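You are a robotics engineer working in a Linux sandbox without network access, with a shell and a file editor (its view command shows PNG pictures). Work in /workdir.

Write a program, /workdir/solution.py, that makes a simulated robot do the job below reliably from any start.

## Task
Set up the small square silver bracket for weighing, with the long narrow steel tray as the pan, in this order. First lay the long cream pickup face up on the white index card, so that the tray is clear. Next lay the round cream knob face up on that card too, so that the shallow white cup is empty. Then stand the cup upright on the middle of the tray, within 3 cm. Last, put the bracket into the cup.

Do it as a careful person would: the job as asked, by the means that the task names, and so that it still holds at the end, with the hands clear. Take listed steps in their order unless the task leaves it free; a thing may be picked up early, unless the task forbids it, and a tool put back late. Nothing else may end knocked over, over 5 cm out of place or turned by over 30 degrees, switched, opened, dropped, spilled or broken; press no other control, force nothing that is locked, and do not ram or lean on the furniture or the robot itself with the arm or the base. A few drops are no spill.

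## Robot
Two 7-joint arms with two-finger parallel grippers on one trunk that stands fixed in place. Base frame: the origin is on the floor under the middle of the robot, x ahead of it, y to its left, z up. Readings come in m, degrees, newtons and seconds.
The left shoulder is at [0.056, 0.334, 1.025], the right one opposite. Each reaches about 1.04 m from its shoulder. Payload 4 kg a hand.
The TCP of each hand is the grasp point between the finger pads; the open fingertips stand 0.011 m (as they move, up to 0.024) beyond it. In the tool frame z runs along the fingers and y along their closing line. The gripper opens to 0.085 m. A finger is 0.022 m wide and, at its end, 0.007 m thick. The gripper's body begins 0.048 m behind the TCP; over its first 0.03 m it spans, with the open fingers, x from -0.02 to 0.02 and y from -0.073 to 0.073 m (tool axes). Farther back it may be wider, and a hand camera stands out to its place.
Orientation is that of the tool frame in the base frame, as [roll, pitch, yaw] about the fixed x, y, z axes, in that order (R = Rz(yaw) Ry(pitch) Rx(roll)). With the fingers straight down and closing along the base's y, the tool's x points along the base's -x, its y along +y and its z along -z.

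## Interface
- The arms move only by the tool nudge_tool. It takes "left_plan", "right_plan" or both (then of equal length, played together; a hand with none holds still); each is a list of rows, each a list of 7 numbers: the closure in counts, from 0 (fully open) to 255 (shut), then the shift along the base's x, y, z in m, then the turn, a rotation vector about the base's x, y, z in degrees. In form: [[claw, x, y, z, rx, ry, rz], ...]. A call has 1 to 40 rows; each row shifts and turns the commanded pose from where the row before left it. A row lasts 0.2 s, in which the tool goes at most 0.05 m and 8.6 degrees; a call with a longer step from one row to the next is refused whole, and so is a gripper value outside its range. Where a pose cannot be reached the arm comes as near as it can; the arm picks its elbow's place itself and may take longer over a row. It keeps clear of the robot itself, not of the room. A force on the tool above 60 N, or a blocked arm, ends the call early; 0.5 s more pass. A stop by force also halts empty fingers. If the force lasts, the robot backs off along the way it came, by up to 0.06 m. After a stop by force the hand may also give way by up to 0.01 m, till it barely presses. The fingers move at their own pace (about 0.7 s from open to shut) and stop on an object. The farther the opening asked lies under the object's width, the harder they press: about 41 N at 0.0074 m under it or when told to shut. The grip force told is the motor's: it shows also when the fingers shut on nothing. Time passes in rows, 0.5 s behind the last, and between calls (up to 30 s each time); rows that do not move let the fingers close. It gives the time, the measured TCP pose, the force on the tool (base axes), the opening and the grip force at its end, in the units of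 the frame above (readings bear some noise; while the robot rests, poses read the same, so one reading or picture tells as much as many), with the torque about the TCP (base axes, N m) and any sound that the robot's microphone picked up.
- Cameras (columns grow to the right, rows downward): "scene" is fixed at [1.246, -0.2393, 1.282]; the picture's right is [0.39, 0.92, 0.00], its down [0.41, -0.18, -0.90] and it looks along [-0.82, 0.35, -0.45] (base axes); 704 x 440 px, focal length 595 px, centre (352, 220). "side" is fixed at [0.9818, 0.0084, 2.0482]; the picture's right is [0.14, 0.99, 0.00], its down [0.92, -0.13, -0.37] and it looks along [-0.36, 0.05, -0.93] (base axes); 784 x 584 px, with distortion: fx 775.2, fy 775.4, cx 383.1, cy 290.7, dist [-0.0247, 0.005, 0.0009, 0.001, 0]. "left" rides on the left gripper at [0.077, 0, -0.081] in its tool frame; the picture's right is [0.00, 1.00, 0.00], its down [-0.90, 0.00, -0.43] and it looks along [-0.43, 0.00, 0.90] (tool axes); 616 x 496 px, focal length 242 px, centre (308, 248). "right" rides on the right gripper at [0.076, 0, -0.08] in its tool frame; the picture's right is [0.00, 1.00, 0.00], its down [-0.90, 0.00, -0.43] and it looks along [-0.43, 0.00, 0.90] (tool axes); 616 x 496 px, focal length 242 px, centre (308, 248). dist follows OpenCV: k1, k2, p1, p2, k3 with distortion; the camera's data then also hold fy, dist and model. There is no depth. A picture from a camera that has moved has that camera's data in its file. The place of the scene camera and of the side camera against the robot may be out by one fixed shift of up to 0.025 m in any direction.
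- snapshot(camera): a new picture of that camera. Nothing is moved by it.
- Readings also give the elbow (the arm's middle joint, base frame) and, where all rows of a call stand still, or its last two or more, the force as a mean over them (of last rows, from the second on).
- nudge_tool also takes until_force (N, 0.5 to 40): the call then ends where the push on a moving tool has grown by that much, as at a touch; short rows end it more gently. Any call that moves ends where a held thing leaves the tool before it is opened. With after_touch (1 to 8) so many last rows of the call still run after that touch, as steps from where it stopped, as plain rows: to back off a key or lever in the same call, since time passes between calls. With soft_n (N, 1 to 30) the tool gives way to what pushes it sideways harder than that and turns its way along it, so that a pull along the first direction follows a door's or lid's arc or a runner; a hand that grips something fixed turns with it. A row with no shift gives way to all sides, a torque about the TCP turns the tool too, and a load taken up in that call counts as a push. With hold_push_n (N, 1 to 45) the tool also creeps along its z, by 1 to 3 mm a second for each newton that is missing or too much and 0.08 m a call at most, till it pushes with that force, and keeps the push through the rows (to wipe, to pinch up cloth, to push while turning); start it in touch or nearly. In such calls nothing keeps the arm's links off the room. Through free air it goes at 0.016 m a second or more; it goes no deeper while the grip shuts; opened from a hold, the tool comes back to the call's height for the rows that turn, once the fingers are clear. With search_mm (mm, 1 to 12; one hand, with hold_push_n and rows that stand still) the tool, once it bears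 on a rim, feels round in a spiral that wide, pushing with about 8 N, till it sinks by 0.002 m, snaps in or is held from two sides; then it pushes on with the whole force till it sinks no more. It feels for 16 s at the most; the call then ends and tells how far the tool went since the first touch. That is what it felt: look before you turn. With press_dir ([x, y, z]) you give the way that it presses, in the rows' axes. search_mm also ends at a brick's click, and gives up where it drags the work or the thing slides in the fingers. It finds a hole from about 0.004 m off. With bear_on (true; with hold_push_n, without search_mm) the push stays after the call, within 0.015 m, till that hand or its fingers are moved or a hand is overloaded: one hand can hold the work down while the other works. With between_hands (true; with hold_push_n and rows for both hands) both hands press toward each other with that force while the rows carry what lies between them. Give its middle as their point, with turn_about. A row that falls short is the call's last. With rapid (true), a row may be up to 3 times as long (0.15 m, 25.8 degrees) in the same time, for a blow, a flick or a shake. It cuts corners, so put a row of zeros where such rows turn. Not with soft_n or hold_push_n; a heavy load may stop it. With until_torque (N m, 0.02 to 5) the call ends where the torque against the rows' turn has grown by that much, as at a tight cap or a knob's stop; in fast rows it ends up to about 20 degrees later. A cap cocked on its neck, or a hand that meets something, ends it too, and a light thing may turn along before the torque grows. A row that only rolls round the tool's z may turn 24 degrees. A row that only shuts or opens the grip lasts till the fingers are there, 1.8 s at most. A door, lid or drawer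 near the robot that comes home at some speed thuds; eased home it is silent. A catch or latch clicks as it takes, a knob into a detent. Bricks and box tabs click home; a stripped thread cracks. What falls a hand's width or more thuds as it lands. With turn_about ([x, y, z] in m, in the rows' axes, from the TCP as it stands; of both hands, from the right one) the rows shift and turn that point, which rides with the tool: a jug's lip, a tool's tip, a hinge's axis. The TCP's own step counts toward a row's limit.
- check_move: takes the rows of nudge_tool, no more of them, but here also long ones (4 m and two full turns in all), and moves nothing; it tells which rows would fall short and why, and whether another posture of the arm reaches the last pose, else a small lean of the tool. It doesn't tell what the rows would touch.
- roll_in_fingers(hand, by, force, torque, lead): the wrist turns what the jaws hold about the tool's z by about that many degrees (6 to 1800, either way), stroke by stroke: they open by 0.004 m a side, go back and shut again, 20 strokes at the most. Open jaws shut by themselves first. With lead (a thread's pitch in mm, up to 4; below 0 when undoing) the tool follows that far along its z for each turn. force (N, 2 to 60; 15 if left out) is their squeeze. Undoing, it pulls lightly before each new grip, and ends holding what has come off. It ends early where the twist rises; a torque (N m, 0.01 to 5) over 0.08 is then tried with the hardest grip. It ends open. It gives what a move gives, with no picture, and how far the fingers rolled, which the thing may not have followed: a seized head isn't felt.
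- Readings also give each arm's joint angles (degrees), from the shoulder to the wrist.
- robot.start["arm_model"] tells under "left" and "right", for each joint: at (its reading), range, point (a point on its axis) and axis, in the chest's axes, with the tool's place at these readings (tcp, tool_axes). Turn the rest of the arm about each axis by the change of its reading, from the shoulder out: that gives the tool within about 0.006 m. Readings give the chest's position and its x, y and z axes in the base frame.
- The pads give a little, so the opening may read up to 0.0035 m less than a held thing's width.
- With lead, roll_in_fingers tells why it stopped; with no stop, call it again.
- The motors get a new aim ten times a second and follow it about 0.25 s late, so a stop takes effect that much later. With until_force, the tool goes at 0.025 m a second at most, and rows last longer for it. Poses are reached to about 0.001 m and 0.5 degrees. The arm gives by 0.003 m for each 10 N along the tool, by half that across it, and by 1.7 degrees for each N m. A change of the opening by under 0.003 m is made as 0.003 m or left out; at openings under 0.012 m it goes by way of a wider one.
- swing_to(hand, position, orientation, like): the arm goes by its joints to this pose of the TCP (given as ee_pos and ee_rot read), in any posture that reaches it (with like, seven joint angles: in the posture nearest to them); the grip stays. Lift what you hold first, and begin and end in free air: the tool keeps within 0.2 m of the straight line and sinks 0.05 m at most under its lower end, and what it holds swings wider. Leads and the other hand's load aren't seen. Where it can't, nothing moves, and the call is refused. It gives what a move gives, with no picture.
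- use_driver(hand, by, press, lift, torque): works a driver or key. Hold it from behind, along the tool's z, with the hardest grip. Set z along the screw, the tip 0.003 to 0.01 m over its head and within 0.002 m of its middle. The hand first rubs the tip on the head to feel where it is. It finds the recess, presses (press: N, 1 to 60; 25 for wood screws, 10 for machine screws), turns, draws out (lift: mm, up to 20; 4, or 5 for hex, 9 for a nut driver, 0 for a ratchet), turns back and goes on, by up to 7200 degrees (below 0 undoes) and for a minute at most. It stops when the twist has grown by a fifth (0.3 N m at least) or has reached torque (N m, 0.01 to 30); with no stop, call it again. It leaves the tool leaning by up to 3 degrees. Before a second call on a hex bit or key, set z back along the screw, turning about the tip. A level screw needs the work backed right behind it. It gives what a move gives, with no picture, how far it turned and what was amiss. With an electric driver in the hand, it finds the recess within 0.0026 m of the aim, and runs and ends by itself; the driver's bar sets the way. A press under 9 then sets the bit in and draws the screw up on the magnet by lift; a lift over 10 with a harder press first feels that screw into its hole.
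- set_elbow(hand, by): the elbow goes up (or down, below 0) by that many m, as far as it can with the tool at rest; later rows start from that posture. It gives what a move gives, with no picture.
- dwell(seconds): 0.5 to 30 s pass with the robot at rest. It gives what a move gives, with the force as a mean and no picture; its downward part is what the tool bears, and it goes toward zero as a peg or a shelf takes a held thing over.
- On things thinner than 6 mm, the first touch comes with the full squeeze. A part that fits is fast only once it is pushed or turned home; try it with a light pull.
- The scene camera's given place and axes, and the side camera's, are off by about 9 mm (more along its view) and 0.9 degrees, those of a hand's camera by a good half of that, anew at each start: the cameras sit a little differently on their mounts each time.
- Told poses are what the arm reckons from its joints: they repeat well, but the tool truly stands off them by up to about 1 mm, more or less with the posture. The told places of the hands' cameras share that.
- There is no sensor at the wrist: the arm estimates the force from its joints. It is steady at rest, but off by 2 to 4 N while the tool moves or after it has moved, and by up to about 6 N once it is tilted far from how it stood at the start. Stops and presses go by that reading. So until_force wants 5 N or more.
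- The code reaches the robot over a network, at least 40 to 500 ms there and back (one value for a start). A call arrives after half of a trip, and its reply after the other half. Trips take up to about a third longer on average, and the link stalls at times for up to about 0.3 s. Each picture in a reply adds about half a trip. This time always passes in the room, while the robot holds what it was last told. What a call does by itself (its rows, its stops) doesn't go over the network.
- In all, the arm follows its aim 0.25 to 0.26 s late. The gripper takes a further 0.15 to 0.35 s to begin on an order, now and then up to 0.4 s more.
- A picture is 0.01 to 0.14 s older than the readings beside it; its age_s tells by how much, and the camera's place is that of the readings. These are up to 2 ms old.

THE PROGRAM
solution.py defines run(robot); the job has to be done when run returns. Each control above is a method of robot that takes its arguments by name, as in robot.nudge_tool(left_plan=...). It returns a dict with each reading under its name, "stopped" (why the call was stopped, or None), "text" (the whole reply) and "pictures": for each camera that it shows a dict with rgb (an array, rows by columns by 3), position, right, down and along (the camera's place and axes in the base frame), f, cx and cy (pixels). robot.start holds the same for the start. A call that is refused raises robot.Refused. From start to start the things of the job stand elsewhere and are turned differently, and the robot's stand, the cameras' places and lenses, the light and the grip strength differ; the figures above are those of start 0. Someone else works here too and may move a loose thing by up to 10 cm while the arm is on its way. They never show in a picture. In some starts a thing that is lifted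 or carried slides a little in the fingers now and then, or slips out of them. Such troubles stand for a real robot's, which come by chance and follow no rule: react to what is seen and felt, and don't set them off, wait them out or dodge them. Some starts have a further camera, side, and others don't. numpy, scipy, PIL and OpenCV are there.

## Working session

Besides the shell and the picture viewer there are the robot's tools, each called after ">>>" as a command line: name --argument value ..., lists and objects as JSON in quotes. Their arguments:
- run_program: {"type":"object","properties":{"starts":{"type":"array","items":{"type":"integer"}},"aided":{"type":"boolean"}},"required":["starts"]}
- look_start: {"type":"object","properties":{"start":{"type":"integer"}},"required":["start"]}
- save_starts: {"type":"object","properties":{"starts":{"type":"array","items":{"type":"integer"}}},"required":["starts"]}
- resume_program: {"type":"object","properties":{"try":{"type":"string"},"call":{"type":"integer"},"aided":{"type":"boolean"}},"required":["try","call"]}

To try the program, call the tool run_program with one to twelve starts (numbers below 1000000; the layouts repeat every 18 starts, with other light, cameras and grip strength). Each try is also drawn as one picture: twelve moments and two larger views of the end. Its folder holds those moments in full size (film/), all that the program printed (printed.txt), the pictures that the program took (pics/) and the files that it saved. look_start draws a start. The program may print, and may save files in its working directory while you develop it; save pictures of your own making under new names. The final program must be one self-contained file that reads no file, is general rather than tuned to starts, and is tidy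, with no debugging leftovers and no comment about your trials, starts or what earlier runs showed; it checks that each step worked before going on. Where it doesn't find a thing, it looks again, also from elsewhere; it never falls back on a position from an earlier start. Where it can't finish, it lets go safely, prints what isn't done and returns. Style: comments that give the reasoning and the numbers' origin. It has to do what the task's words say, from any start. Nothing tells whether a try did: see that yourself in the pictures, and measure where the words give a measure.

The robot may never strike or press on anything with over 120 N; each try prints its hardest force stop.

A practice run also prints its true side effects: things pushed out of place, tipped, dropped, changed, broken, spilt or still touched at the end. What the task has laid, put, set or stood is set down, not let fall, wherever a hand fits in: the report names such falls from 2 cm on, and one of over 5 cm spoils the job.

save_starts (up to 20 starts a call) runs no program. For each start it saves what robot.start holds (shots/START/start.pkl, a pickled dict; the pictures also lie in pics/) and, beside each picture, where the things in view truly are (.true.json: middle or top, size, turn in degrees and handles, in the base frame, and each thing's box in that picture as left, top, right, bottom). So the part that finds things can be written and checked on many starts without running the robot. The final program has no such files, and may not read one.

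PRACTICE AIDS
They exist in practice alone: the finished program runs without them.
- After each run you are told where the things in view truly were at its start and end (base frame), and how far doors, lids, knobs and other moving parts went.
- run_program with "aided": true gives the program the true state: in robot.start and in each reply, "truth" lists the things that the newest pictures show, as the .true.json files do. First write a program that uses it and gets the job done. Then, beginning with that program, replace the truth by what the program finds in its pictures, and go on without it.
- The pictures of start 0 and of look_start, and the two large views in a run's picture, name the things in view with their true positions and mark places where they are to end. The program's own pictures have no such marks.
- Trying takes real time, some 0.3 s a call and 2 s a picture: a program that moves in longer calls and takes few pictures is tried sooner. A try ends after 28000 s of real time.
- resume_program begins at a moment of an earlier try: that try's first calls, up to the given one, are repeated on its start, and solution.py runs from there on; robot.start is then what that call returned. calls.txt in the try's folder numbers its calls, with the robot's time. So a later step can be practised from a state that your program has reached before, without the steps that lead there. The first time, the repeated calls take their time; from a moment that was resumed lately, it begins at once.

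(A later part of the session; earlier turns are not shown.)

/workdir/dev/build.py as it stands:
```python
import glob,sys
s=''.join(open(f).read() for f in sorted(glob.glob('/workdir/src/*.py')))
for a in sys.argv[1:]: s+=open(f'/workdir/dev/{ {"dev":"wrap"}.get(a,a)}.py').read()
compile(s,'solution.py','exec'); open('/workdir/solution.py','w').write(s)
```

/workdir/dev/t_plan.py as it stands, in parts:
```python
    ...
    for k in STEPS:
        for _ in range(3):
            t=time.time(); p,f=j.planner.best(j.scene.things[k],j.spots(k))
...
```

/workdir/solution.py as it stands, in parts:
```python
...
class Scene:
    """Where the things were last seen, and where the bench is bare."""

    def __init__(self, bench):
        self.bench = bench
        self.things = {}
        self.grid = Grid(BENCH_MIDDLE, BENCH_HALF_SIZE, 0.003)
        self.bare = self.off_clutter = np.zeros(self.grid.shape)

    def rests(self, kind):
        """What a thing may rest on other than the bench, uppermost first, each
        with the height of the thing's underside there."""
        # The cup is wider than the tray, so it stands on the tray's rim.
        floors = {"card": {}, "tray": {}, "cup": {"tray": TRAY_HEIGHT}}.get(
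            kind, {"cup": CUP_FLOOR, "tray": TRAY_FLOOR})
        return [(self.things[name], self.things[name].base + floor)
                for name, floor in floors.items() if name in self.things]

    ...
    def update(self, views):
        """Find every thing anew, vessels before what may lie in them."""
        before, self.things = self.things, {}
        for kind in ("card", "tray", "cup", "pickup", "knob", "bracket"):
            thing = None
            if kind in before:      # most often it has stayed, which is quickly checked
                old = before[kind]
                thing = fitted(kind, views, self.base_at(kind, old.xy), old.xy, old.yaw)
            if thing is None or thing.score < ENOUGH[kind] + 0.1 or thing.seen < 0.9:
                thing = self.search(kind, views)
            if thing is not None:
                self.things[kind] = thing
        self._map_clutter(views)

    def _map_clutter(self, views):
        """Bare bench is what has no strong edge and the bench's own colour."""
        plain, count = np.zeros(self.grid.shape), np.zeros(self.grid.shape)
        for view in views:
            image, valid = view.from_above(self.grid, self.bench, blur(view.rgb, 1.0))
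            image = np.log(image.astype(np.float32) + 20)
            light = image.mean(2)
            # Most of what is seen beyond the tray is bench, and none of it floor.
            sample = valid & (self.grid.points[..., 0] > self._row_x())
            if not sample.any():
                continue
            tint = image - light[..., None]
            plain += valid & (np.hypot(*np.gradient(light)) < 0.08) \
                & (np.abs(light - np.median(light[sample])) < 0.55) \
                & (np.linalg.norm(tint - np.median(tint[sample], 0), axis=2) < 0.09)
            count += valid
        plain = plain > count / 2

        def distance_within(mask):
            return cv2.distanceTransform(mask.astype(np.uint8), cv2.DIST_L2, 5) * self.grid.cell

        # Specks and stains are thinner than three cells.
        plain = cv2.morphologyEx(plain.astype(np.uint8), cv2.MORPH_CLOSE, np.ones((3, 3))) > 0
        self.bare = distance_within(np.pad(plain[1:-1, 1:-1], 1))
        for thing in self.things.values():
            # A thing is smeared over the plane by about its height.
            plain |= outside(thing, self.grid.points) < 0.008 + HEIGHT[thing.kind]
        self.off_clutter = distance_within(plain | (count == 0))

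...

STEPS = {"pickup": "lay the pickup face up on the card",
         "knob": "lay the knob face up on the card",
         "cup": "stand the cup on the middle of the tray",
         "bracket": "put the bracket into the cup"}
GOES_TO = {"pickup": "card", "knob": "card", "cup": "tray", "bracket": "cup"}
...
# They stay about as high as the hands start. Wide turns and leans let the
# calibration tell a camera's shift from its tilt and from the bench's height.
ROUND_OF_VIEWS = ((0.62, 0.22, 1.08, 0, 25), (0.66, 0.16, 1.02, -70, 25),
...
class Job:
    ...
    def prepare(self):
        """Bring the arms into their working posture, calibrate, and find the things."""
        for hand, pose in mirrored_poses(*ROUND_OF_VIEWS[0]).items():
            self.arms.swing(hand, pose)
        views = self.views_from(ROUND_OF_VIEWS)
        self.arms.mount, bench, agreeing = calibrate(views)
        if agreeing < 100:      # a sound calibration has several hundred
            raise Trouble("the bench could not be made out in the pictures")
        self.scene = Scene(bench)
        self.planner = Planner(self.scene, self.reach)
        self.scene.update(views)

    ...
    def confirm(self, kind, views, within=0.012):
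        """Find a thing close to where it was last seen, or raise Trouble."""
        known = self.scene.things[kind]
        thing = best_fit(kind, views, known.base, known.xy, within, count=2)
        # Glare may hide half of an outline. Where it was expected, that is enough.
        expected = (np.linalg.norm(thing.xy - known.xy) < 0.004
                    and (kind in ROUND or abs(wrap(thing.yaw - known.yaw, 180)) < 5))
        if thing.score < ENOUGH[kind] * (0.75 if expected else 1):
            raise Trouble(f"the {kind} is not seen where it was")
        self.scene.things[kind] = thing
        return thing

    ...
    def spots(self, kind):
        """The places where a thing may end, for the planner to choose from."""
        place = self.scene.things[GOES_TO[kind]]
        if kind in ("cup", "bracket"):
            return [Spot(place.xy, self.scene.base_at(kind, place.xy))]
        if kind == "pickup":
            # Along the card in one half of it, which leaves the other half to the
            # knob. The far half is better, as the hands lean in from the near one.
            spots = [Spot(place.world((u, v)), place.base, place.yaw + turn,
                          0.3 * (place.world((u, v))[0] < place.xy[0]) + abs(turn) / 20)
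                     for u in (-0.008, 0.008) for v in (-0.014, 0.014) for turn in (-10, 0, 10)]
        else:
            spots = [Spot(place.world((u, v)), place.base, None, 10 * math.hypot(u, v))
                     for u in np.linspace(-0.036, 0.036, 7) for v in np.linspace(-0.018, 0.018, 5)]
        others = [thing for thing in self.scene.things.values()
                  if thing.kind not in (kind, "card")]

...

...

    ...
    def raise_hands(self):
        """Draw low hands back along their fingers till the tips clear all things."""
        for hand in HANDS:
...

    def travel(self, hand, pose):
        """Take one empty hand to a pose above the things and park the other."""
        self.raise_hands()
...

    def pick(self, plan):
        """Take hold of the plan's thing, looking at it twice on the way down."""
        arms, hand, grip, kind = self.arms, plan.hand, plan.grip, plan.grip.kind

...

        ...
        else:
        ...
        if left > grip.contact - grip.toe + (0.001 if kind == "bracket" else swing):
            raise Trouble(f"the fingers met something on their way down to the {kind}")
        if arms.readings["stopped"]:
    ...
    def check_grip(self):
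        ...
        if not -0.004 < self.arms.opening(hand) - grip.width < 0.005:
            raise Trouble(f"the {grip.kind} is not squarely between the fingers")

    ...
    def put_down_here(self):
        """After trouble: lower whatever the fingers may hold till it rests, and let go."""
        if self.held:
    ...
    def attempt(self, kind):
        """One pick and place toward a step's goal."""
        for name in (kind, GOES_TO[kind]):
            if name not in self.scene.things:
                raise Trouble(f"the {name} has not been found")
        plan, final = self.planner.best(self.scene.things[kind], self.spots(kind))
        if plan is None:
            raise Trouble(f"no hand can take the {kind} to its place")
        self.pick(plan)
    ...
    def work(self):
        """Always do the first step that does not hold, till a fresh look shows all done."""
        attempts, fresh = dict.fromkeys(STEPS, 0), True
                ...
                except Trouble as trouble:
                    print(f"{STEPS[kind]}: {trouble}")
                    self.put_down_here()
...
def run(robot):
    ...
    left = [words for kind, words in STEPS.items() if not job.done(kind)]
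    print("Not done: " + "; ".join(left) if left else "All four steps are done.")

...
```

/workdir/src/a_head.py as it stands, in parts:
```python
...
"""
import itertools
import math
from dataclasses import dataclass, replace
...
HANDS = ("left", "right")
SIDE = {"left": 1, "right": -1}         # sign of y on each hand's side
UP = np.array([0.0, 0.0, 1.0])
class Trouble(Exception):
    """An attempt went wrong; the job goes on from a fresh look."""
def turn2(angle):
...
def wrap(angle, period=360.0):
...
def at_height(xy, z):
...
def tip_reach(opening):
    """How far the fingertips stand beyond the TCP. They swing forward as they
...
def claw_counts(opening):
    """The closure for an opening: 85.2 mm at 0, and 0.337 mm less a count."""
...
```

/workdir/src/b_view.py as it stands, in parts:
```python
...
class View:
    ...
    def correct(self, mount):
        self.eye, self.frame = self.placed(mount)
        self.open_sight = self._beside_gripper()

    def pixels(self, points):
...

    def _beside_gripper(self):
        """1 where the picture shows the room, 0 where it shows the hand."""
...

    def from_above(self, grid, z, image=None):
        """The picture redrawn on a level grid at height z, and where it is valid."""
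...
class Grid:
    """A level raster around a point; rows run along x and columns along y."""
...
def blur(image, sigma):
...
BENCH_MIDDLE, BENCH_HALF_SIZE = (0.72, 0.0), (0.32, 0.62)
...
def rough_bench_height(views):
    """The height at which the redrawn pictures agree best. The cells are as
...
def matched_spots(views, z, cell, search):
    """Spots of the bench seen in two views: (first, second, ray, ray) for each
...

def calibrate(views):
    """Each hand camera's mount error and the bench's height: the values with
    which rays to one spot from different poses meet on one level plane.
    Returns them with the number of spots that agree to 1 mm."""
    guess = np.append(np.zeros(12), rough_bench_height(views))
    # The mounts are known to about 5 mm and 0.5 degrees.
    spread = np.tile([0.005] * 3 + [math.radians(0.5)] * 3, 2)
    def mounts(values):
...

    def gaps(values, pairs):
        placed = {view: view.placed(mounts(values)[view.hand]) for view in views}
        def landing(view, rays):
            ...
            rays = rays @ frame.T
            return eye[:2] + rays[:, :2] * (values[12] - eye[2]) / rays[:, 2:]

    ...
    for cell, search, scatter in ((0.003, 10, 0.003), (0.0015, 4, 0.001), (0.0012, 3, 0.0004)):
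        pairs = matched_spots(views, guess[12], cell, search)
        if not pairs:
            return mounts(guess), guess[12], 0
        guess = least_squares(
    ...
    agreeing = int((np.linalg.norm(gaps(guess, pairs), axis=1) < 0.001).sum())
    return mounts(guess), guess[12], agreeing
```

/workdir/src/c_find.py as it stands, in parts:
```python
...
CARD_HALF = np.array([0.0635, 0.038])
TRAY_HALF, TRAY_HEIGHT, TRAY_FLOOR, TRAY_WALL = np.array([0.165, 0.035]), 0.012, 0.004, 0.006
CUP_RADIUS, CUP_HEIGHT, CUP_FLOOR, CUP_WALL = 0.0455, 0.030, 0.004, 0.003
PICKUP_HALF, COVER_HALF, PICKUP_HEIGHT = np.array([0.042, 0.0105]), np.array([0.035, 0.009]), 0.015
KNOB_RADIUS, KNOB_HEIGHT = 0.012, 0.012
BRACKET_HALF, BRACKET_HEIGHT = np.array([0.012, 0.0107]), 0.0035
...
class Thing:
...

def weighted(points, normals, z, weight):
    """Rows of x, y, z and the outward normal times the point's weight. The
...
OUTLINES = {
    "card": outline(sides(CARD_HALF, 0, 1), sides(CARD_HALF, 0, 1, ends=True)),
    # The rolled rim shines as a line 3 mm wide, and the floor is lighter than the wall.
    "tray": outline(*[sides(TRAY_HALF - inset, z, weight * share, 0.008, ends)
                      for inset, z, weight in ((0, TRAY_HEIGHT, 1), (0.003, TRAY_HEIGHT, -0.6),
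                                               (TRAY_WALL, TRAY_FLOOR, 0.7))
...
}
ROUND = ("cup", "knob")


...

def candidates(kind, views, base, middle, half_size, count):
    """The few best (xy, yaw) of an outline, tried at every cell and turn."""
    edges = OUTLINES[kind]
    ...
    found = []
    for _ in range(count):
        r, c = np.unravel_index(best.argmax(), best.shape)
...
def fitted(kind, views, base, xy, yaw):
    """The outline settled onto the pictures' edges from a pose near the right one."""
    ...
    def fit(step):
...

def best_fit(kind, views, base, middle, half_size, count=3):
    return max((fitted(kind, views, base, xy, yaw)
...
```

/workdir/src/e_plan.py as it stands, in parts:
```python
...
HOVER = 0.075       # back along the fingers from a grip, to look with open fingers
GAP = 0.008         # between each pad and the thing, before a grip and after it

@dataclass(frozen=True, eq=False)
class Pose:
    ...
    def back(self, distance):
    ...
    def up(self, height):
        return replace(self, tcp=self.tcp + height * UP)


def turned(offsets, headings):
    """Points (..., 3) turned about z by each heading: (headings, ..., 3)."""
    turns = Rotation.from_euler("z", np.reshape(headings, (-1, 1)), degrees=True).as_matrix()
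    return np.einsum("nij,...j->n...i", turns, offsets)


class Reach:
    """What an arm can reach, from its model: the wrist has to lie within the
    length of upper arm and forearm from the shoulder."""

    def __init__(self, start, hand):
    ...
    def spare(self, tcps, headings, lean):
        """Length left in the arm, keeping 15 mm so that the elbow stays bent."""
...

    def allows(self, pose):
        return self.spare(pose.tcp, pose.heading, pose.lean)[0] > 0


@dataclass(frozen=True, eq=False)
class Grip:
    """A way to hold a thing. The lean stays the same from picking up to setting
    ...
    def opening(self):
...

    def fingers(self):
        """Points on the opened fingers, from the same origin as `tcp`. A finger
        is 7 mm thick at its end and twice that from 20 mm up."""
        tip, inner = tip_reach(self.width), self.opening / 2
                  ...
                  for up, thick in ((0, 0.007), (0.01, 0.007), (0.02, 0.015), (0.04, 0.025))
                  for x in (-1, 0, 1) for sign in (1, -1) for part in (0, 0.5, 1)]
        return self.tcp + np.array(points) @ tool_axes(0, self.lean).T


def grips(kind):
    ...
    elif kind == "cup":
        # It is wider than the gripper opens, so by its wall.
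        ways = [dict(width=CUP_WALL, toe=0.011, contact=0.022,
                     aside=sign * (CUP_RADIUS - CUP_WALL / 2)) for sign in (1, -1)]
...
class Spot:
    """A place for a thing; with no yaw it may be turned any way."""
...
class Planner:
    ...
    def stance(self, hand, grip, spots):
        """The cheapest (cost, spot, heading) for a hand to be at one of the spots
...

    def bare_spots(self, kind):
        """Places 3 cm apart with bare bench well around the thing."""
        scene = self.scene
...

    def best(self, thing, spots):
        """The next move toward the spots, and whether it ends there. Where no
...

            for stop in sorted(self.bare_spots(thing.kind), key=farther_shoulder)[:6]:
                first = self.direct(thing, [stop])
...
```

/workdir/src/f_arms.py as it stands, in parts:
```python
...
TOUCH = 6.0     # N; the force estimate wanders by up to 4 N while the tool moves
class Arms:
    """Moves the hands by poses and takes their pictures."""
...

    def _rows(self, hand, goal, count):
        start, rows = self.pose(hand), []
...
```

```bash
cd /workdir && cp -r src src_v1 && python3 - <<'E'
import re
def sub(path, old, new, n=1):
    s=open(path).read(); assert s.count(old)>=1,(path,old); open(path,'w').write(s.replace(old,new,n))
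sub('src/a_head.py','import itertools\n','import copy\nimport itertools\n')
# ---- views
sub('src/b_view.py','''        self.open_sight = self._beside_gripper()
''','''        self.open_sight = np.ones(self.grey.shape, np.uint8)    # 0 where the sight is blocked
        self._hide_gripper()
''')
s=open('src/b_view.py').read()
a=s.index('    def _beside_gripper'); b=s.index('    def from_above')
s=s[:a]+'''    def _hide(self, corners):
        outline = np.clip(self.pixels(corners), -5000, 5000).astype(np.int32)
        cv2.fillConvexPoly(self.open_sight, cv2.convexHull(outline), 0)

    def _hide_gripper(self):
        tip, gap = tip_reach(self.opening), self.opening / 2
        # Cross-sections (z, inner y, outer y, half width) from a fingertip back
        # to the gripper's body, 1 to 2 mm larger than the parts.
        cuts = [(tip + 0.003, gap - 0.001, gap + 0.010, 0.012),
                (tip - 0.018, gap - 0.001, gap + 0.016, 0.013),
                (tip - 0.040, gap - 0.002, gap + 0.030, 0.018),
                (-0.050, 0.0, 0.075, 0.022), (-0.075, 0.0, 0.075, 0.040)]
        for sign, pair in itertools.product((1, -1), zip(cuts, cuts[1:])):
            corners = np.array([(x, sign * y, z) for z, inner, outer, half in pair
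                                for y in (inner, outer) for x in (half, -half)])
            self._hide(self.tcp + corners @ self.axes.T)

    def behind(self, things):
        """A copy in which all that these things cover counts as out of sight."""
        view = copy.copy(self)
        view.open_sight = self.open_sight.copy()
        for thing in things:
            view._hide(thing.hull(0.003))
        return view

'''+s[b:]
s=s.replace('''def calibrate(views):
    """Each hand camera's mount error and the bench's height: the values with
    which rays to one spot from different poses meet on one level plane.
    Returns them with the number of spots that agree to 1 mm."""
    guess = np.append(np.zeros(12), rough_bench_height(views))
''','''def calibrate(views, bench=None):
    """Each hand camera's mount error and, unless it is given, the bench's height:
    the values with which rays to one spot from different poses meet on one level
    plane. Returns them with the number of spots that agree to 1 mm."""
    guess = np.zeros(12) if bench else np.append(np.zeros(12), rough_bench_height(views))
''')
s=s.replace('''    def gaps(values, pairs):''','''    def height(values):
        return bench or values[12]

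    def gaps(values, pairs):''')
s=s.replace('(values[12] - eye[2])','(height(values) - eye[2])').replace('matched_spots(views, guess[12], cell','matched_spots(views, height(guess), cell').replace('return mounts(guess), guess[12], 0','return mounts(guess), height(guess), 0').replace('return mounts(guess), guess[12], agreeing','return mounts(guess), height(guess), agreeing')
open('src/b_view.py','w').write(s)
# ---- things
s=open('src/c_find.py').read()
a=s.index('@dataclass'); b=s.index('def weighted')
s=s[:a].rstrip('\n')+'''

# Half size and corner radius of each footprint, and the thing's height.
SHAPES = {"card": (CARD_HALF, 0.0, 0.0), "tray": (TRAY_HALF, 0.005, TRAY_HEIGHT),
          "cup": (CUP_RADIUS, CUP_RADIUS, CUP_HEIGHT),
          "pickup": (PICKUP_HALF, PICKUP_HALF[1], PICKUP_HEIGHT),
          "knob": (KNOB_RADIUS, KNOB_RADIUS, KNOB_HEIGHT),
          "bracket": (BRACKET_HALF, 0.0, BRACKET_HEIGHT)}
ROUND = ("cup", "knob")


@dataclass(frozen=True, eq=False)
class Thing:
    kind: str
    xy: np.ndarray
    yaw: float
    base: float             # height of its underside
    score: float = 0.0      # how well its outline fits the pictures, up to 1
    seen: float = 0.0       # the share of its outline that was in sight

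    @property
    def top(self):
        return self.base + SHAPES[self.kind][2]

    def local(self, xy):
        return (np.asarray(xy) - self.xy) @ turn2(self.yaw)

    def world(self, xy):
        return self.xy + np.asarray(xy) @ turn2(self.yaw).T

    def outside(self, xy):
        """How far points lie outside its footprint; below 0 within it."""
        half, corner, _ = SHAPES[self.kind]
        over = np.abs(self.local(xy)) - half + corner
        return np.linalg.norm(np.maximum(over, 0), axis=-1) + np.minimum(over.max(-1), 0) - corner

    def off_solid(self, xy):
        """Like outside(), but of a vessel only the wall is in the way."""
        distance = self.outside(xy)
        wall = {"tray": TRAY_WALL, "cup": CUP_WALL}.get(self.kind)
        return distance if wall is None else np.maximum(distance, -distance - wall)

    def rim(self, margin=0.0):
        """Points around its footprint's corners."""
        half, corner, _ = SHAPES[self.kind]
        angles = np.radians(np.arange(7.5, 360, 15))
        ways = np.column_stack([np.cos(angles), np.sin(angles)])
        return self.world(np.sign(ways) * (half - corner) + ways * (corner + margin))

    def hull(self, margin=0.0):
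        return np.vstack([at_height(self.rim(margin), z) for z in (self.base, self.top)])


'''+s[b:].replace('ROUND = ("cup", "knob")\n','')
a=s.index('def best_fit'); s=s[:a].rstrip('\n')+'\n\n\n'
open('src/c_find.py','w').write(s)
E
cat > src/d_scene.py <<'E'
# ------------------------------------------------------------------ the scene

# A fit counts from here on. The things themselves score 0.55 to 0.9 in clear
# views; each limit lies above what other edges on the bench give that outline.
ENOUGH = {"card": 0.58, "tray": 0.55, "cup": 0.42, "pickup": 0.43, "knob": 0.45, "bracket": 0.6}
CLUTTER_HEIGHT = 0.02       # allowed for small things that are not part of the job
MOVED = 0.11                # someone else may move a thing by up to 10 cm


class Scene:
    """Where the things were last seen, and where the bench is bare."""

    def __init__(self, bench):
        self.bench = bench
        self.things = {}
        self.grid = Grid(BENCH_MIDDLE, BENCH_HALF_SIZE, 0.003)
        self.bare = self.off_clutter = np.zeros(self.grid.shape)

    def rests(self, kind):
        """What a thing may rest on other than the bench, uppermost first, each
        with the height of the thing's underside there."""
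        # The cup is wider than the tray, so it stands on the tray's rim.
        floors = {"card": {}, "tray": {}, "cup": {"tray": TRAY_HEIGHT}}.get(
            kind, {"cup": CUP_FLOOR, "tray": TRAY_FLOOR})
        return [(self.things[name], self.things[name].base + floor)
                for name, floor in floors.items() if name in self.things]

    def base_at(self, kind, xy):
        return next((base for vessel, base in self.rests(kind) if vessel.outside(xy) < 0),
                    self.bench)

    def fits(self, kind, views, middle, half_size):
        """The best few fits in an area, on the bench and in the vessels."""
        areas = [(self.bench, middle, half_size)]
        for vessel, base in self.rests(kind):
            low = np.maximum(vessel.rim().min(0), np.subtract(middle, half_size))
            high = np.minimum(vessel.rim().max(0), np.add(middle, half_size))
            if np.all(low < high):
                areas.append((base, (low + high) / 2, (high - low) / 2))
        return [fitted(kind, views, self.base_at(kind, xy), xy, yaw)
                for area in areas for xy, yaw in candidates(kind, views, *area)]

    def find(self, kind, views, anywhere=False):
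        """The thing as the views show it, or None. It is sought where it was last
        seen, then as far as it may have been moved, or else anywhere."""
        known, fits = self.things.get(kind), []
        if kind in ("card", "tray"):
            covers = [self.things[name] for name in ("cup", "pickup") if name in self.things]
            views = [view.behind(covers) for view in views]
        if known:
            stayed = max(self.fits(kind, views, known.xy, 0.006), key=lambda fit: fit.score)
            if stayed.score > ENOUGH[kind] + 0.1:
                return stayed
            # Glare may wash out part of an outline. Where it was expected, less will do.
            fits.append(replace(stayed, score=stayed.score / 0.75))
        area = (BENCH_MIDDLE, BENCH_HALF_SIZE) if anywhere else (known.xy, MOVED)
        best = max(fits + self.fits(kind, views, *area), key=lambda fit: fit.score)
        return best if best.score >= ENOUGH[kind] else None

    def update(self, views):
        """Find every thing anew, vessels before what may lie in them."""
        for kind in SHAPES:
            thing = self.find(kind, views, anywhere=True)
            if thing:
                self.things[kind] = thing
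            else:
                self.things.pop(kind, None)
        self._map_clutter(views)

    def _map_clutter(self, views):
        """Bare bench is what has no strong edge and the bench's own colour."""
        plain, count = np.zeros(self.grid.shape), np.zeros(self.grid.shape)
        row = self.things["tray"].xy[0] if "tray" in self.things else BENCH_MIDDLE[0]
        for view in views:
            image, valid = view.from_above(self.grid, self.bench, blur(view.rgb, 1.0))
            image = np.log(image.astype(np.float32) + 20)
            light = image.mean(2)
            # Most of what is seen beyond the tray is bench, and none of it floor.
            sample = valid & (self.grid.points[..., 0] > row)
            if not sample.any():
                continue
            tint = image - light[..., None]
            plain += (valid & (np.hypot(*np.gradient(light)) < 0.08)
                      & (np.abs(light - np.median(light[sample])) < 0.55)
                      & (np.linalg.norm(tint - np.median(tint[sample], 0), axis=2) < 0.09))
            count += valid
        plain = plain > count / 2

        def distance_within(mask):
            return cv2.distanceTransform(mask.astype(np.uint8), cv2.DIST_L2, 5) * self.grid.cell

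        # Specks and stains are thinner than three cells.
        plain = cv2.morphologyEx(plain.astype(np.uint8), cv2.MORPH_CLOSE, np.ones((3, 3))) > 0
        self.bare = distance_within(np.pad(plain[1:-1, 1:-1], 1))
        for thing in self.things.values():
            # A thing is smeared over the plane by about its height.
            plain |= thing.outside(self.grid.points) < 0.008 + thing.top - self.bench
        self.off_clutter = distance_within(plain | (count == 0))

    def lookup(self, layer, xy):
        cells = np.rint((xy - self.grid.origin) / self.grid.cell).astype(int)
        cells = np.clip(cells, 0, np.array(self.grid.shape) - 1)
        return layer[cells[..., 0], cells[..., 1]]

    def others(self, kind):
        """The job's things that may be in this one's way."""
        return [thing for thing in self.things.values() if thing.kind not in (kind, "card")]

    def clearance(self, points, kind):
        """The room that points have to the job's other things and to clutter. Heights
        are known three times as well as places, so room above counts threefold."""
        xy, z = points[..., :2], points[..., 2]
        room = np.full(z.shape, 0.05)
        for thing in self.others(kind):
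            room = np.minimum(room, np.maximum(thing.off_solid(xy), 3 * (z - thing.top)))
        above = z - self.bench - CLUTTER_HEIGHT
        return room, np.maximum(self.lookup(self.off_clutter, xy), 3 * above)

    def ground(self, xy, kind, margin):
        """The height of whatever else lies within `margin` of each point."""
        top = self.bench + CLUTTER_HEIGHT * (self.lookup(self.off_clutter, xy) < margin)
        for thing in self.others(kind):
            top = np.maximum(top, np.where(thing.outside(xy) < margin, thing.top, self.bench))
        return top

    def bare_spots(self, kind):
        """Places 3 cm apart with bare bench well around the thing."""
        points = self.grid.points[::10, ::10].reshape(-1, 2)
        room = np.min([self.lookup(self.bare, points)]
                      + [thing.outside(points) for thing in self.things.values()
                         if thing.kind != kind], axis=0)
        needed = np.max(SHAPES[kind][0]) + (0.013 if kind == "pickup" else 0.028)
        return [Spot(xy, self.bench) for xy in points[room > needed]]


E
python3 - <<'E'
def sub(path, old, new, n=1):
    s=open(path).read(); assert s.count(old)>=1,(path,old); open(path,'w').write(s.replace(old,new,n))
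sub('/workdir/src/c_find.py','def candidates(kind, views, base, middle, half_size, count):\n    """The few best','def candidates(kind, views, base, middle, half_size):\n    """The three best')
sub('/workdir/src/c_find.py','for _ in range(count):','for _ in range(3):')
s=open('/workdir/src/e_plan.py').read()
a=s.index('    def bare_spots'); b=s.index('    def best(')
s=s[:a]+s[b:]
s=s.replace('self.bare_spots(','self.scene.bare_spots(')
s=s.replace('''        return replace(self, tcp=self.tcp + height * UP)
''','''        return replace(self, tcp=self.tcp + height * UP)

    def rows_to(self, goal, step):
        """How many rows it takes to a goal, at `step` and 7 degrees a row."""
        turn = math.hypot(goal.heading - self.heading, goal.lean - self.lean)
        return math.ceil(max(np.linalg.norm(goal.tcp - self.tcp) / step, turn / 7, 1))

    def line_to(self, goal, rows):
        # Headings are not wrapped, so the wrist never turns through its end stop.
        return [Pose(*values) for values in zip(
            *(np.linspace(a, b, rows + 1)[1:] for a, b in (
                (self.tcp, goal.tcp), (self.heading, goal.heading), (self.lean, goal.lean))))]
''')
s=s.replace('''
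    def allows(self, pose):
        return self.spare(pose.tcp, pose.heading, pose.lean)[0] > 0
''','')
s=s.replace('dict(width=CUP_WALL, toe=0.011','dict(width=0.005, toe=0.011').replace("# It is wider than the gripper opens, so by its wall.","# It is wider than the gripper opens, so by its wall, which is curved and\n        # keeps the flat pads 5 mm apart.")
s=s.replace('''    def fingers(self):
        """Points on the opened fingers, from the same origin as `tcp`. A finger
        is 7 mm thick at its end and twice that from 20 mm up."""''','''    def fingers(self):
        """Points on the opened fingers and the gripper's body, from the same origin
        as `tcp`. A finger is 7 mm thick at its end and twice that from 20 mm up."""''')
s=s.replace('''                  for x in (-1, 0, 1) for sign in (1, -1) for part in (0, 0.5, 1)]
''','''                  for x in (-1, 0, 1) for sign in (1, -1) for part in (0, 0.5, 1)]
        points += [(x, y, -0.048) for x in (-0.02, 0.02) for y in np.linspace(-0.073, 0.073, 9)]
''')
open('/workdir/src/e_plan.py','w').write(s)
s=open('/workdir/src/f_arms.py').read()
a=s.index('    def _rows'); b=s.index('    def fingers')
s=s[:a]+'''    def _rows(self, hand, path):
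        tcp, axes, rows = self.pose(hand).tcp, self.axes(hand), []
        for pose in path:
            turn = Rotation.from_matrix(pose.axes @ axes.T).as_rotvec(degrees=True)
            rows.append([self.claw[hand], *(pose.tcp - tcp).tolist(), *turn.tolist()])
            tcp, axes = pose.tcp, pose.axes
        return rows

    def follow(self, paths, **guard):
        """Take hands along their paths, a pose a row. Returns why they stopped
        early, or None."""
        rows = {f"{hand}_plan": self._rows(hand, path) for hand, path in paths.items()}
        for first in range(0, max(map(len, rows.values())), 40):    # 40 rows a call
            self.readings = self.robot.nudge_tool(
                **{name: plan[first:first + 40] for name, plan in rows.items()}, **guard)
            if self.readings["stopped"]:
                return self.readings["stopped"]
        return None

    def lines(self, goals, step):
        """Straight paths of equal length to the hands' goals."""
        rows = max(self.pose(hand).rows_to(goal, step) for hand, goal in goals.items())
        return {hand: self.pose(hand).line_to(goal, rows) for hand, goal in goals.items()}

    def go_along(self, paths):
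        """A move through free air, which has to arrive."""
        stopped = self.follow(paths)
        if stopped:
            raise Trouble(stopped)
        for hand, path in paths.items():
            if np.linalg.norm(self.pose(hand).tcp - path[-1].tcp) > 0.008:
                raise Trouble(f"the {hand} hand fell short of its pose")

    def go(self, goals, step=0.035):
        self.go_along(self.lines(goals, step))

    def shift(self, hand, goal, step=0.012):
        """A short move, as far as it gets."""
        self.follow(self.lines({hand: goal}, step))

    def feel(self, hand, goal):
        """Creep to a pose; True if a touch ends it sooner. At 1.5 mm a row the
        stop's delay adds about 6 N, and the hand then eases off till it just rests."""
        return bool(self.follow(self.lines({hand: goal}, 0.0015), until_force=TOUCH))

'''+s[b:]
open('/workdir/src/f_arms.py','w').write(s)
E
cat > src/g_job.py <<'E'
# ------------------------------------------------------------------ the job

STEPS = {"pickup": "lay the pickup face up on the card",
         "knob": "lay the knob face up on the card",
         "cup": "stand the cup on the middle of the tray",
         "bracket": "put the bracket into the cup"}
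GOES_TO = {"pickup": "card", "knob": "card", "cup": "tray", "bracket": "cup"}
ATTEMPTS = 8        # at each step, counting stops on the way

# Room under a carried thing. It is kept small, so that a thing that slips has
# under 5 cm to fall. The pickup's ends and the cup's far side may hang lower.
CARRY_ROOM = {"pickup": 0.012, "knob": 0.008, "cup": 0.016, "bracket": 0.007}

# Poses of the left hand (x, y, z, heading, lean); the right one mirrors them.
# They stay about as high as the hands start. Wide turns and leans let the
# calibration tell a camera's shift from its tilt and from the bench's height.
ROUND_OF_VIEWS = ((0.62, 0.22, 1.08, 0, 25), (0.66, 0.16, 1.02, -70, 25),
                  (0.66, 0.22, 1.00, -10, 5), (0.66, 0.20, 1.02, 70, 15),
                  (0.60, 0.18, 1.02, -10, 45), (0.50, 0.24, 1.06, 0, 25))
PARKED = (0.48, 0.42, 1.08, 0, 10)


def mirrored_poses(x, y, z, heading, lean, middle=0.0):
    return {hand: Pose(np.array([x, middle + side * y, z]), side * heading, lean)
            for hand, side in SIDE.items()}


class Job:
    def __init__(self, robot):
        self.arms = Arms(robot)
        self.reach = {hand: Reach(robot.start, hand) for hand in HANDS}
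        self.scene = self.planner = None
        self.held = None        # (hand, grip) while the fingers may have something

    # ---- looking

    def views_from(self, poses):
        views = []
        for pose in poses:
            self.arms.go(mirrored_poses(*pose))
            views += [self.arms.view(hand) for hand in HANDS]
        return views

    def prepare(self):
        """Bring the arms into their working posture, calibrate, and find the things."""
        for hand, pose in mirrored_poses(*ROUND_OF_VIEWS[0]).items():
            self.arms.swing(hand, pose)
        views = self.views_from(ROUND_OF_VIEWS)
        self.arms.mount, bench, agreeing = calibrate(views)
        if agreeing < 100:      # a sound calibration has several hundred
            raise Trouble("the bench could not be made out in the pictures")
        self.scene = Scene(bench)
        self.planner = Planner(self.scene, self.reach)
        self.scene.update(views)
        # Pictures give the bench's height to 2 mm, which shifts all places by as
        # much. A touch gives it to 0.3 mm, and as the fingers will meet it.
        touches = [z for z in map(self.touch_bench, HANDS) if z and abs(z - bench) < 0.005]
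        if touches:
            self.arms.mount, self.scene.bench, _ = calibrate(views, float(np.mean(touches)))
            self.scene.update(views)

    def touch_bench(self, hand):
        """The height at which the fingertips meet a bare spot, or None."""
        grip = Grip("bracket", lean=15, width=0.02, toe=0.0, contact=0.002)
        spots = [replace(spot, cost=np.linalg.norm(spot.xy - self.reach[hand].shoulder[:2]))
                 for spot in self.scene.bare_spots(grip.kind)]
        cost, spot, heading = self.planner.stance(hand, grip, spots)
        if cost == math.inf:
            return None
        pose = grip.pose(spot.xy, spot.base, heading)
        self.travel(hand, pose.back(HOVER))
        self.arms.claw[hand] = claw_counts(grip.width)
        self.arms.go({hand: pose.up(0.01)}, 0.01)
        touched = self.arms.feel(hand, pose.up(-0.01))
        return self.arms.pose(hand).tcp[2] - grip.tcp[2] if touched else None

    def overview(self):
        """Find all things anew from above. If one is missing, look from all around."""
        self.raise_hands()
        things = self.scene.things
        x, y = np.clip(np.mean([thing.xy for thing in things.values()] or [BENCH_MIDDLE], 0),
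                       (0.56, -0.1), (0.76, 0.1))
        self.scene.update(self.views_from([(x - 0.09, 0.19, 1.06, 0, 25, y),
                                           (x - 0.14, 0.16, 1.00, -10, 40, y)]))
        if len(things) < len(SHAPES):
            self.scene.update(self.views_from(ROUND_OF_VIEWS))

    def confirm(self, kind, view):
        """Find a thing anew in a close view, or raise Trouble. Returns how far it
        is from where it was thought to be."""
        known, thing = self.scene.things[kind], self.scene.find(kind, [view])
        if thing is None:
            raise Trouble(f"the {kind} is not seen where it was")
        self.scene.things[kind] = thing
        return np.linalg.norm(thing.xy - known.xy)

    # ---- what is asked

    def done(self, kind):
        things = self.scene.things
        if kind not in things or GOES_TO[kind] not in things:
            return False
        thing, place = things[kind], things[GOES_TO[kind]]
        if kind == "cup":
            # Half of the 3 cm along the tray; across it the cup has to span both rims.
            return bool(np.all(np.abs(place.local(thing.xy)) < (0.015, 0.007)))
        if kind == "bracket":
            return place.outside(thing.xy) < -CUP_WALL
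        return place.outside(thing.rim()).max() < 0

    def spots(self, kind):
        """The places where a thing may end, for the planner to choose from."""
        place = self.scene.things[GOES_TO[kind]]
        if kind in ("cup", "bracket"):
            return [Spot(place.xy, self.scene.base_at(kind, place.xy))]
        if kind == "pickup":
            # Along the card in one half of it, which leaves the other half to the
            # knob. The far half is better, as the hands lean in from the near one.
            spots = [Spot(place.world((u, v)), place.base, place.yaw + turn,
                          0.3 * (place.world((u, v))[0] < place.xy[0]) + abs(turn) / 20)
                     for u in (-0.008, 0.008) for v in (-0.014, 0.014) for turn in (-10, 0, 10)]
        else:
            spots = [Spot(place.world((u, v)), place.base, None, 10 * math.hypot(u, v))
                     for u in np.linspace(-0.036, 0.036, 7) for v in np.linspace(-0.018, 0.018, 5)]

        def room(spot):
            edge = Thing(kind, spot.xy, spot.yaw or 0.0, spot.base).world(OUTLINES[kind][:, :2])
            return min((other.outside(edge).min() for other in self.scene.others(kind)), default=1)

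        return [spot for spot in spots if room(spot) > 0.005]

    # ---- moving

    def raise_hands(self):
        """Draw low hands back along their fingers till the tips clear all things."""
        for hand in HANDS:
            pose = self.arms.pose(hand)
            missing = self.scene.bench + 0.1 - pose.tcp[2]
            if missing > 0.005:
                self.arms.shift(hand, pose.back(missing / math.cos(math.radians(pose.lean))), 0.02)
            self.arms.claw[hand] = 0

    def travel(self, hand, pose):
        """Take one empty hand to a pose above the things and park the other."""
        self.raise_hands()
        other, = set(HANDS) - {hand}
        parked = mirrored_poses(*PARKED)[other]
        if np.linalg.norm(self.arms.pose(other).tcp - parked.tcp) > 0.02:
            self.arms.go({other: parked})
        self.arms.go({hand: pose})

    def pick(self, plan):
        """Take hold of the plan's thing, looking at it twice on the way down.
        False if it turns out to lie elsewhere, which calls for a new plan."""
        arms, scene, hand, grip, kind = self.arms, self.scene, plan.hand, plan.grip, plan.grip.kind

        def aim():
            thing, heading = scene.things[kind], plan.pick_heading
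            if kind not in ROUND:
                heading += wrap(thing.yaw - grip.yaw - heading, 180)
            return grip.pose(thing.xy, thing.base, heading)

        self.travel(hand, aim().back(HOVER))
        if self.confirm(kind, arms.view(hand)) > 0.006:
            return False
        # Stop 12 mm over the thing and its neighbours, for a last look.
        thing = scene.things[kind]
        over = max(scene.ground(thing.xy, kind, 0.04), thing.top) + 0.012 - thing.base - grip.toe
        arms.claw[hand] = claw_counts(grip.opening)
        arms.go({hand: aim().back(over / math.cos(math.radians(grip.lean)))}, 0.012)
        arms.fingers(hand, grip.opening)
        if self.confirm(kind, arms.view(hand)) > 0.006:
            return False

        goal = aim()
        swing = tip_reach(grip.width) - tip_reach(grip.opening)
        # The bracket is too thin for a computed height, so feel for what it lies on.
        if arms.feel(hand, goal.back(-0.008) if kind == "bracket" else goal):
            # The tips swing forward as they close, and must not press then.
            lifted = arms.pose(hand).up(swing + 0.0004)
            if lifted.tcp[2] - goal.tcp[2] > grip.contact - grip.toe + 0.0005:
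                raise Trouble(f"the fingers met something on their way down to the {kind}")
            arms.shift(hand, lifted)
        self.held = hand, grip
        arms.fingers(hand, grip.width - 0.008)      # 8 mm under gives the full squeeze
        self.check_grip()
        return True

    def check_grip(self):
        hand, grip = self.held
        # The pads give, so the opening may read up to 3.5 mm less than the width.
        if not -0.004 < self.arms.opening(hand) - grip.width < 0.005:
            raise Trouble(f"the {grip.kind} is not squarely between the fingers")

    def carry(self, spot, heading):
        """Take the held thing to above a spot, always just over what lies on the way."""
        (hand, grip), scene = self.held, self.scene
        kind, start = grip.kind, self.arms.pose(hand)
        goal = grip.pose(spot.xy, spot.base, heading)
        line = [start] + start.line_to(goal, start.rows_to(goal, 0.018))
        # The thing's underside and the fingers, seen from the TCP at heading 0.
        load = np.vstack([at_height(OUTLINES[kind][::4, :2] @ turn2(grip.yaw).T, 0.0),
                          grip.fingers()]) - grip.tcp
        loads = turned(load, [pose.heading for pose in line])
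        places = np.array([pose.tcp[:2] for pose in line])
        # The arm rounds its path by about a row, so each height holds a row longer.
        heights = (scene.ground(places[:, None] + loads[..., :2], kind, 0.012)
                   - loads[..., 2]).max(1) + CARRY_ROOM[kind]
        apart = np.abs(np.subtract.outer(*[np.arange(len(line))] * 2))
        heights = (heights - 0.008 * np.maximum(apart - 1, 0)).max(1)
        path = [pose.up(z - pose.tcp[2]) for pose, z in zip(line, heights)]
        self.arms.go_along({hand: start.line_to(path[0], start.rows_to(path[0], 0.008)) + path})
        self.check_grip()
        scene.things[kind] = Thing(kind, spot.xy, heading + grip.yaw, heights[-1] - grip.tcp[2])

    def carry_to(self, spots):
        """Carry the held thing to the best of the spots; None if none is in reach."""
        cost, spot, heading = self.planner.stance(*self.held, spots)
        if cost == math.inf:
            return None
        self.carry(spot, heading)
        return spot

    def set_down(self, spot):
        """Lower the held thing till it rests, let go, and see that it lies there."""
        (hand, grip), things = self.held, self.scene.things
        pose = self.arms.pose(hand)
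        # Aim 2 mm too low, so that it surely rests; the arm gives that much at 6 N.
        self.arms.feel(hand, pose.up(spot.base + grip.tcp[2] - 0.002 - pose.tcp[2]))
        self.let_go()
        things[grip.kind] = replace(things[grip.kind], base=spot.base)
        self.confirm(grip.kind, self.arms.view(hand))

    def let_go(self):
        hand, grip = self.held
        self.arms.fingers(hand, max(grip.opening, self.arms.opening(hand) + GAP))
        self.held = None
        self.arms.shift(hand, self.arms.pose(hand).back(HOVER))
        self.arms.fingers(hand, 1.0)

    def put_down_here(self):
        """After trouble: lower whatever the fingers may hold till it rests, and let go."""
        if self.held:
            hand, grip = self.held
            pose = self.arms.pose(hand)
            if self.arms.opening(hand) > grip.width - 0.004:
                self.arms.feel(hand, pose.up(self.scene.bench + grip.tcp[2] - pose.tcp[2]))
            self.let_go()

    def deliver(self, spot):
        """Set the held thing down on its place, following that if it has been moved."""
        (hand, grip), scene = self.held, self.scene
        kind, place = grip.kind, GOES_TO[grip.kind]
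        for _ in range(3):
            old = scene.things[place]
            new = scene.find(place, [self.arms.view(hand).behind([scene.things[kind]])])
            if new is None:
                break
            scene.things[place] = new
            if np.linalg.norm(new.world(old.local(spot.xy)) - spot.xy) < 0.004 or \
                    np.abs(new.outside(old.rim())).max() < 0.004:
                self.set_down(spot)
                return
            spot = self.carry_to(self.spots(kind))
            if spot is None:
                break
        # Put it where its place can't have got to, and look afresh.
        spot = self.carry_to([spot for spot in scene.bare_spots(kind)
                              if old.outside(spot.xy) > MOVED + np.max(SHAPES[kind][0])])
        if spot:
            self.set_down(spot)
        raise Trouble(f"the {place} has been moved out of sight or reach")

    def attempt(self, kind):
        """One pick and place toward a step's goal."""
        for name in (kind, GOES_TO[kind]):
            if name not in self.scene.things:
                raise Trouble(f"the {name} has not been found")
        plan, final = self.planner.best(self.scene.things[kind], self.spots(kind))
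        if plan is None:
            raise Trouble(f"no hand can take the {kind} to its place")
        if not self.pick(plan):
            raise Trouble(f"the {kind} has been moved")
        self.carry(plan.spot, plan.place_heading)
        (self.deliver if final else self.set_down)(plan.spot)

    def work(self):
        """Always do the first step that does not hold, till a fresh look shows all done."""
        attempts, fresh = dict.fromkeys(STEPS, 0), True
        while True:
            kind = next((kind for kind in STEPS if not self.done(kind)), None)
            if kind is None and fresh:
                return
            if kind is not None:
                attempts[kind] += 1
                if attempts[kind] > ATTEMPTS:
                    return
                try:
                    self.attempt(kind)
                    fresh = False
                    continue
                except Trouble as trouble:
                    print(f"{STEPS[kind]}: {trouble}")
                    self.put_down_here()
            self.overview()
            fresh = True


def run(robot):
    job = Job(robot)
    job.prepare()
    job.work()
    left = [words for kind, words in STEPS.items() if not job.done(kind)]
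    print("Not done: " + "; ".join(left) if left else "All four steps are done.")
E
cat > dev/wrap.py <<'E'


# ======== dev logging (not in the final program)
import pickle as _pk, traceback as _tb, builtins as _bi
np.set_printoptions(precision=4,suppress=True,linewidth=200)
_N={'card':'white index card','tray':'steel iron tray','cup':'white parts cup','knob':'control knob','pickup':'cream spare pickup','bracket':'jack bracket'}
_S=dict(shots=[],truth={},last=None,job=None,calls=0,tag='cal',finds=[],miss=0)
_F=open('log.txt','w')
def _log(*a): _bi.print(f"[{_S['last']['time_s']:5.1f} c{_S['calls']}]",*a,file=_F,flush=True)
def print(*a):
    _log('PRINT',*a)
    if 'has not been found' in str(a):
        _S['miss']+=1
        if _S['miss']>=2: globals()['ATTEMPTS']=0
class _R:
    def __init__(s,r): s._r=r; s.start=r.start; s.Refused=r.Refused; _S['last']=r.start; s._note(r.start)
    def _note(s,rep):
        if 'left_ee_pos' in rep: _S['last']=rep
        for t in rep.get('truth') or []:
            if 'centre' in t and (t['name'] in _N.values() or 'battery' in t['name']):
                o=_S['truth'].get(t['name']); j=_S['job']
                if o and np.linalg.norm(np.subtract(o['centre'],t['centre']))>0.003 and not (j and j.held and _N[j.held[1].kind]==t['name']):
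                    _log('   TRUE MOVE',t['name'],o['centre'],o['yaw'],'->',t['centre'],t['yaw'],'tilt',t['tilt'])
                _S['truth'][t['name']]=t
    def __getattr__(s,n):
        def f(**k):
            rep=getattr(s._r,n)(**k); _S['calls']+=1; s._note(rep)
            if n=='snapshot':
                c=k['camera']; j=_S['job']
                _S['shots'].append(dict(cam=c,tag=_S['tag'],pic=rep['pictures'][c],rep={a:b for a,b in _S['last'].items() if a not in('pictures','truth','arm_model')},truth=dict(_S['truth'])))
                if j and j.held and _N[j.held[1].kind] in _S['truth']:
                    h,g=j.held; T=_S['truth'][_N[g.kind]]; p=j.arms.pose(h)
                    d=turned(np.array([*T['centre'][:2],T['foot_top_z'][0]])-p.tcp,-p.heading)[0]+g.tcp
                    _log('   INHAND',g.kind,np.round(d*1000,1),'tilt',T['tilt'],'yaw',round(wrap(T['yaw']-p.heading-g.yaw,180)) if g.kind not in ROUND else '')
            elif rep.get('stopped') and 'as much as was asked' not in rep['stopped']: _log('   STOP:',rep['stopped'][:90],[(_S['last'][h+'_ee_pos'],_S['last'][h+'_wrist_force']) for h in HANDS if h+'_plan' in k])
            if n!='snapshot':
                for l in rep['text'].split('\n'):
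                    if not l.startswith(('left','right','time_s','chest','stopped','truth')): _log('   TEXT',l[:200])
            return rep
        return f
def _ts(t):
    if t is None: return 'None'
    s=f'{t.kind} {t.xy} {t.yaw:.0f} b{t.base:.4f} sc{t.score:.2f} seen{t.seen:.2f}'
    T=_S['truth'].get(_N[t.kind])
    if T: s+=f" | err {np.round((t.xy-T['centre'][:2])*1000,1)} dz{(t.base-T['foot_top_z'][0])*1000:.1f} yaw{0 if t.kind in ROUND else wrap(t.yaw-T['yaw'],180):.0f} tilt{T['tilt']}"
    return s
def _hook(cls,name,after=None,before=None):
    if not hasattr(cls,name): return
    f=getattr(cls,name)
    def g(self,*a,**k):
        if before: before(self,*a)
        r=f(self,*a,**k)
        if after: after(self,r,*a)
        return r
    setattr(cls,name,g)
def _tag(t): _S['tag']=t
def _fb(s,kind,views,*a):
    _S['finds'].append(dict(kind=kind,last=len(_S['shots'])-1,n=len(views),bench=s.bench,things={k:(t.xy,t.yaw,t.base) for k,t in s.things.items()},held=_S['job'].held and _S['job'].held[1].kind))
_hook(Job,'__init__',lambda s,r,*a:_S.update(job=s))
_hook(Scene,'find',lambda s,r,k,v,*a:_log(f"   find#{len(_S['shots'])-1}/{len(v)}",k if r is None else '',_ts(r)),before=_fb)
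_hook(Planner,'best',lambda s,r,*a:_log('PLAN',r[1],r[0] and (r[0].hand,r[0].grip.kind,'lean',r[0].grip.lean,'toe',round(r[0].grip.toe,4),'h',round(r[0].pick_heading),round(r[0].place_heading),r[0].spot.xy,round(float(r[0].cost),2))))
_hook(Job,'pick',before=lambda s,p:_tag('pick '+p.grip.kind))
_hook(Job,'carry',before=lambda s,*a:_tag('carry '+s.held[1].kind))
_hook(Job,'set_down',before=lambda s,*a:_tag('laid '+s.held[1].kind))
_hook(Job,'overview',before=lambda s,*a:_tag('overview'))
_hook(Job,'touch_bench',lambda s,r,h:_log('TOUCH',h,r and round(r,4),'visual',round(s.scene.bench,4),s.arms.pose(h).tcp))
_hook(Job,'check_grip',before=lambda s:_log('   grip',s.arms.opening(s.held[0]),s.arms.readings[s.held[0]+'_finger_force'],s.arms.pose(s.held[0]).tcp))
_hook(Arms,'feel',lambda s,r,*a:_log('   feel',r,'above goal',round((s.pose(a[0]).tcp[2]-a[1].tcp[2])*1000,1),s.readings[a[0]+'_wrist_force']))
_hook(Job,'prepare',lambda s,r:_pk.dump((s.arms.mount,s.scene.bench),open('cal.pkl','wb')))
_run=run
def run(robot):
    try: _run(_R(robot))
    except Exception: _log(_tb.format_exc()); raise
    finally:
        _pk.dump(_S['shots'],open('shots.pkl','wb')); _pk.dump(_S['finds'],open('finds.pkl','wb'))
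E
python3 dev/build.py dev; df -h /workdir | tail -1; du -sh runs/007_start0
```

```text
/dev/vda        252G  2.3G   79G   3% /
217M	runs/007_start0
```

>>> run_program --starts '[8,17]' --aided true

```text
start 8: the program ran to its end; ended at 172 s after 78 calls; force stops 0; side effects: none; picture: runs/010_start8/film.png
truly, at the start (base frame, m): cream spare pickup middle [0.755, 0.0, 0.811], turned -90.0 degrees; white index card middle [0.755, -0.19, 0.8], turned -90.0 degrees; control knob middle [0.775, 0.33, 0.81], turned -90.0 degrees; white parts cup middle [0.775, 0.33, 0.815], turned -90.0 degrees; steel iron tray top [0.755, 0.08, 0.804], turned -90.0 degrees; jack bracket middle [0.858, 0.135, 0.802], turned -42.0 degrees
truly, at the end (base frame, m): cream spare pickup middle [0.755, 0.0, 0.811], turned -90.0 degrees; white index card middle [0.755, -0.19, 0.8], turned -90.0 degrees; control knob middle [0.775, 0.33, 0.81], turned -90.0 degrees; white parts cup middle [0.775, 0.33, 0.815], turned -90.0 degrees; steel iron tray top [0.755, 0.08, 0.804], turned -90.0 degrees; jack bracket middle [0.858, 0.135, 0.802], turned -42.0 degrees; steel iron tray middle [0.755, 0.08, 0.806], turned -90.0 degrees; nine volt battery middle [0.855, -0.172, 0.808], turned -90.0 degrees
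truly, parts that move: third tuning peg turns from 0 (shut) to 360 (open) degrees: 0 at the start, 0 to 0 on the way, 0 at the end; first tuning peg turns from 0 (shut) to 360 (open) degrees: 0 at the start, 0 to 0 on the way, 0 at the end; second tuning peg turns from 0 (shut) to 360 (open) degrees: 0 at the start, 0 to 0 on the way, 0 at the end; first string post turns from 0 (shut) to 360 (open) degrees: 0 at the start, 0 to 0 on the way, 0 at the end; second string post turns from 0 (shut) to 360 (open) degrees: 0 at the start, 0 to 0 on the way, 0 at the end; third string post turns from 0 (shut) to 360 (open) degrees: 0 at the start, 0 to 0 on the way, 0 at the end; fourth string post turns from 0 (shut) to 360 (open) degrees: -0 at the start, -0 to -0 on the way, -0 at the end; fifth string post turns from 0 (shut) to 360 (open) degrees: -0 at the start, -0 to -0 on the way, -0 at the end

start 17: the program ran to its end; ended at 369 s after 178 calls; force stops 0; side effects: none; picture: runs/010_start17/film.png
truly, at the start (base frame, m): cream spare pickup middle [0.713, 0.229, 0.811], turned 84.0 degrees; white index card middle [0.705, -0.14, 0.8], turned -90.0 degrees; control knob middle [0.725, 0.38, 0.81], turned -90.0 degrees; white parts cup middle [0.725, 0.38, 0.815], turned -90.0 degrees; steel iron tray top [0.705, 0.13, 0.804], turned -90.0 degrees; jack bracket middle [0.643, -0.07, 0.802], turned -40.0 degrees
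truly, at the end (base frame, m): cream spare pickup middle [0.691, -0.132, 0.808], turned 100.0 degrees; white index card middle [0.705, -0.14, 0.8], turned -90.0 degrees; control knob middle [0.722, -0.103, 0.806], turned -98.0 degrees; white parts cup middle [0.701, 0.126, 0.827], turned -127.0 degrees; steel iron tray top [0.705, 0.13, 0.804], turned -90.0 degrees; jack bracket middle [0.7, 0.127, 0.818], turned -18.0 degrees; steel iron tray middle [0.705, 0.13, 0.806], turned -90.0 degrees; nine volt battery middle [0.805, -0.122, 0.808], turned -90.0 degrees
truly, parts that move: ink pad lid turns from 0 (shut) to 115 (open) degrees: -0 at the start, -0 to -0 on the way, -0 at the end; third tuning peg turns from 0 (shut) to 360 (open) degrees: 0 at the start, 0 to 0 on the way, 0 at the end; third string post turns from 0 (shut) to 360 (open) degrees: 0 at the start, 0 to 0 on the way, 0 at the end; second tuning peg turns from 0 (shut) to 360 (open) degrees: 0 at the start, 0 to 0 on the way, 0 at the end; second string post turns from 0 (shut) to 360 (open) degrees: 0 at the start, 0 to 0 on the way, 0 at the end; fifth string post turns from 0 (shut) to 360 (open) degrees: -0 at the start, -0 to -0 on the way, -0 at the end; sixth string post turns from 0 (shut) to 360 (open) degrees: -0 at the start, -0 to -0 on the way, -0 at the end; sixth tuning peg turns from 0 (shut) to 360 (open) degrees: -0 at the start, -0 to -0 on the way, -0 at the end
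```

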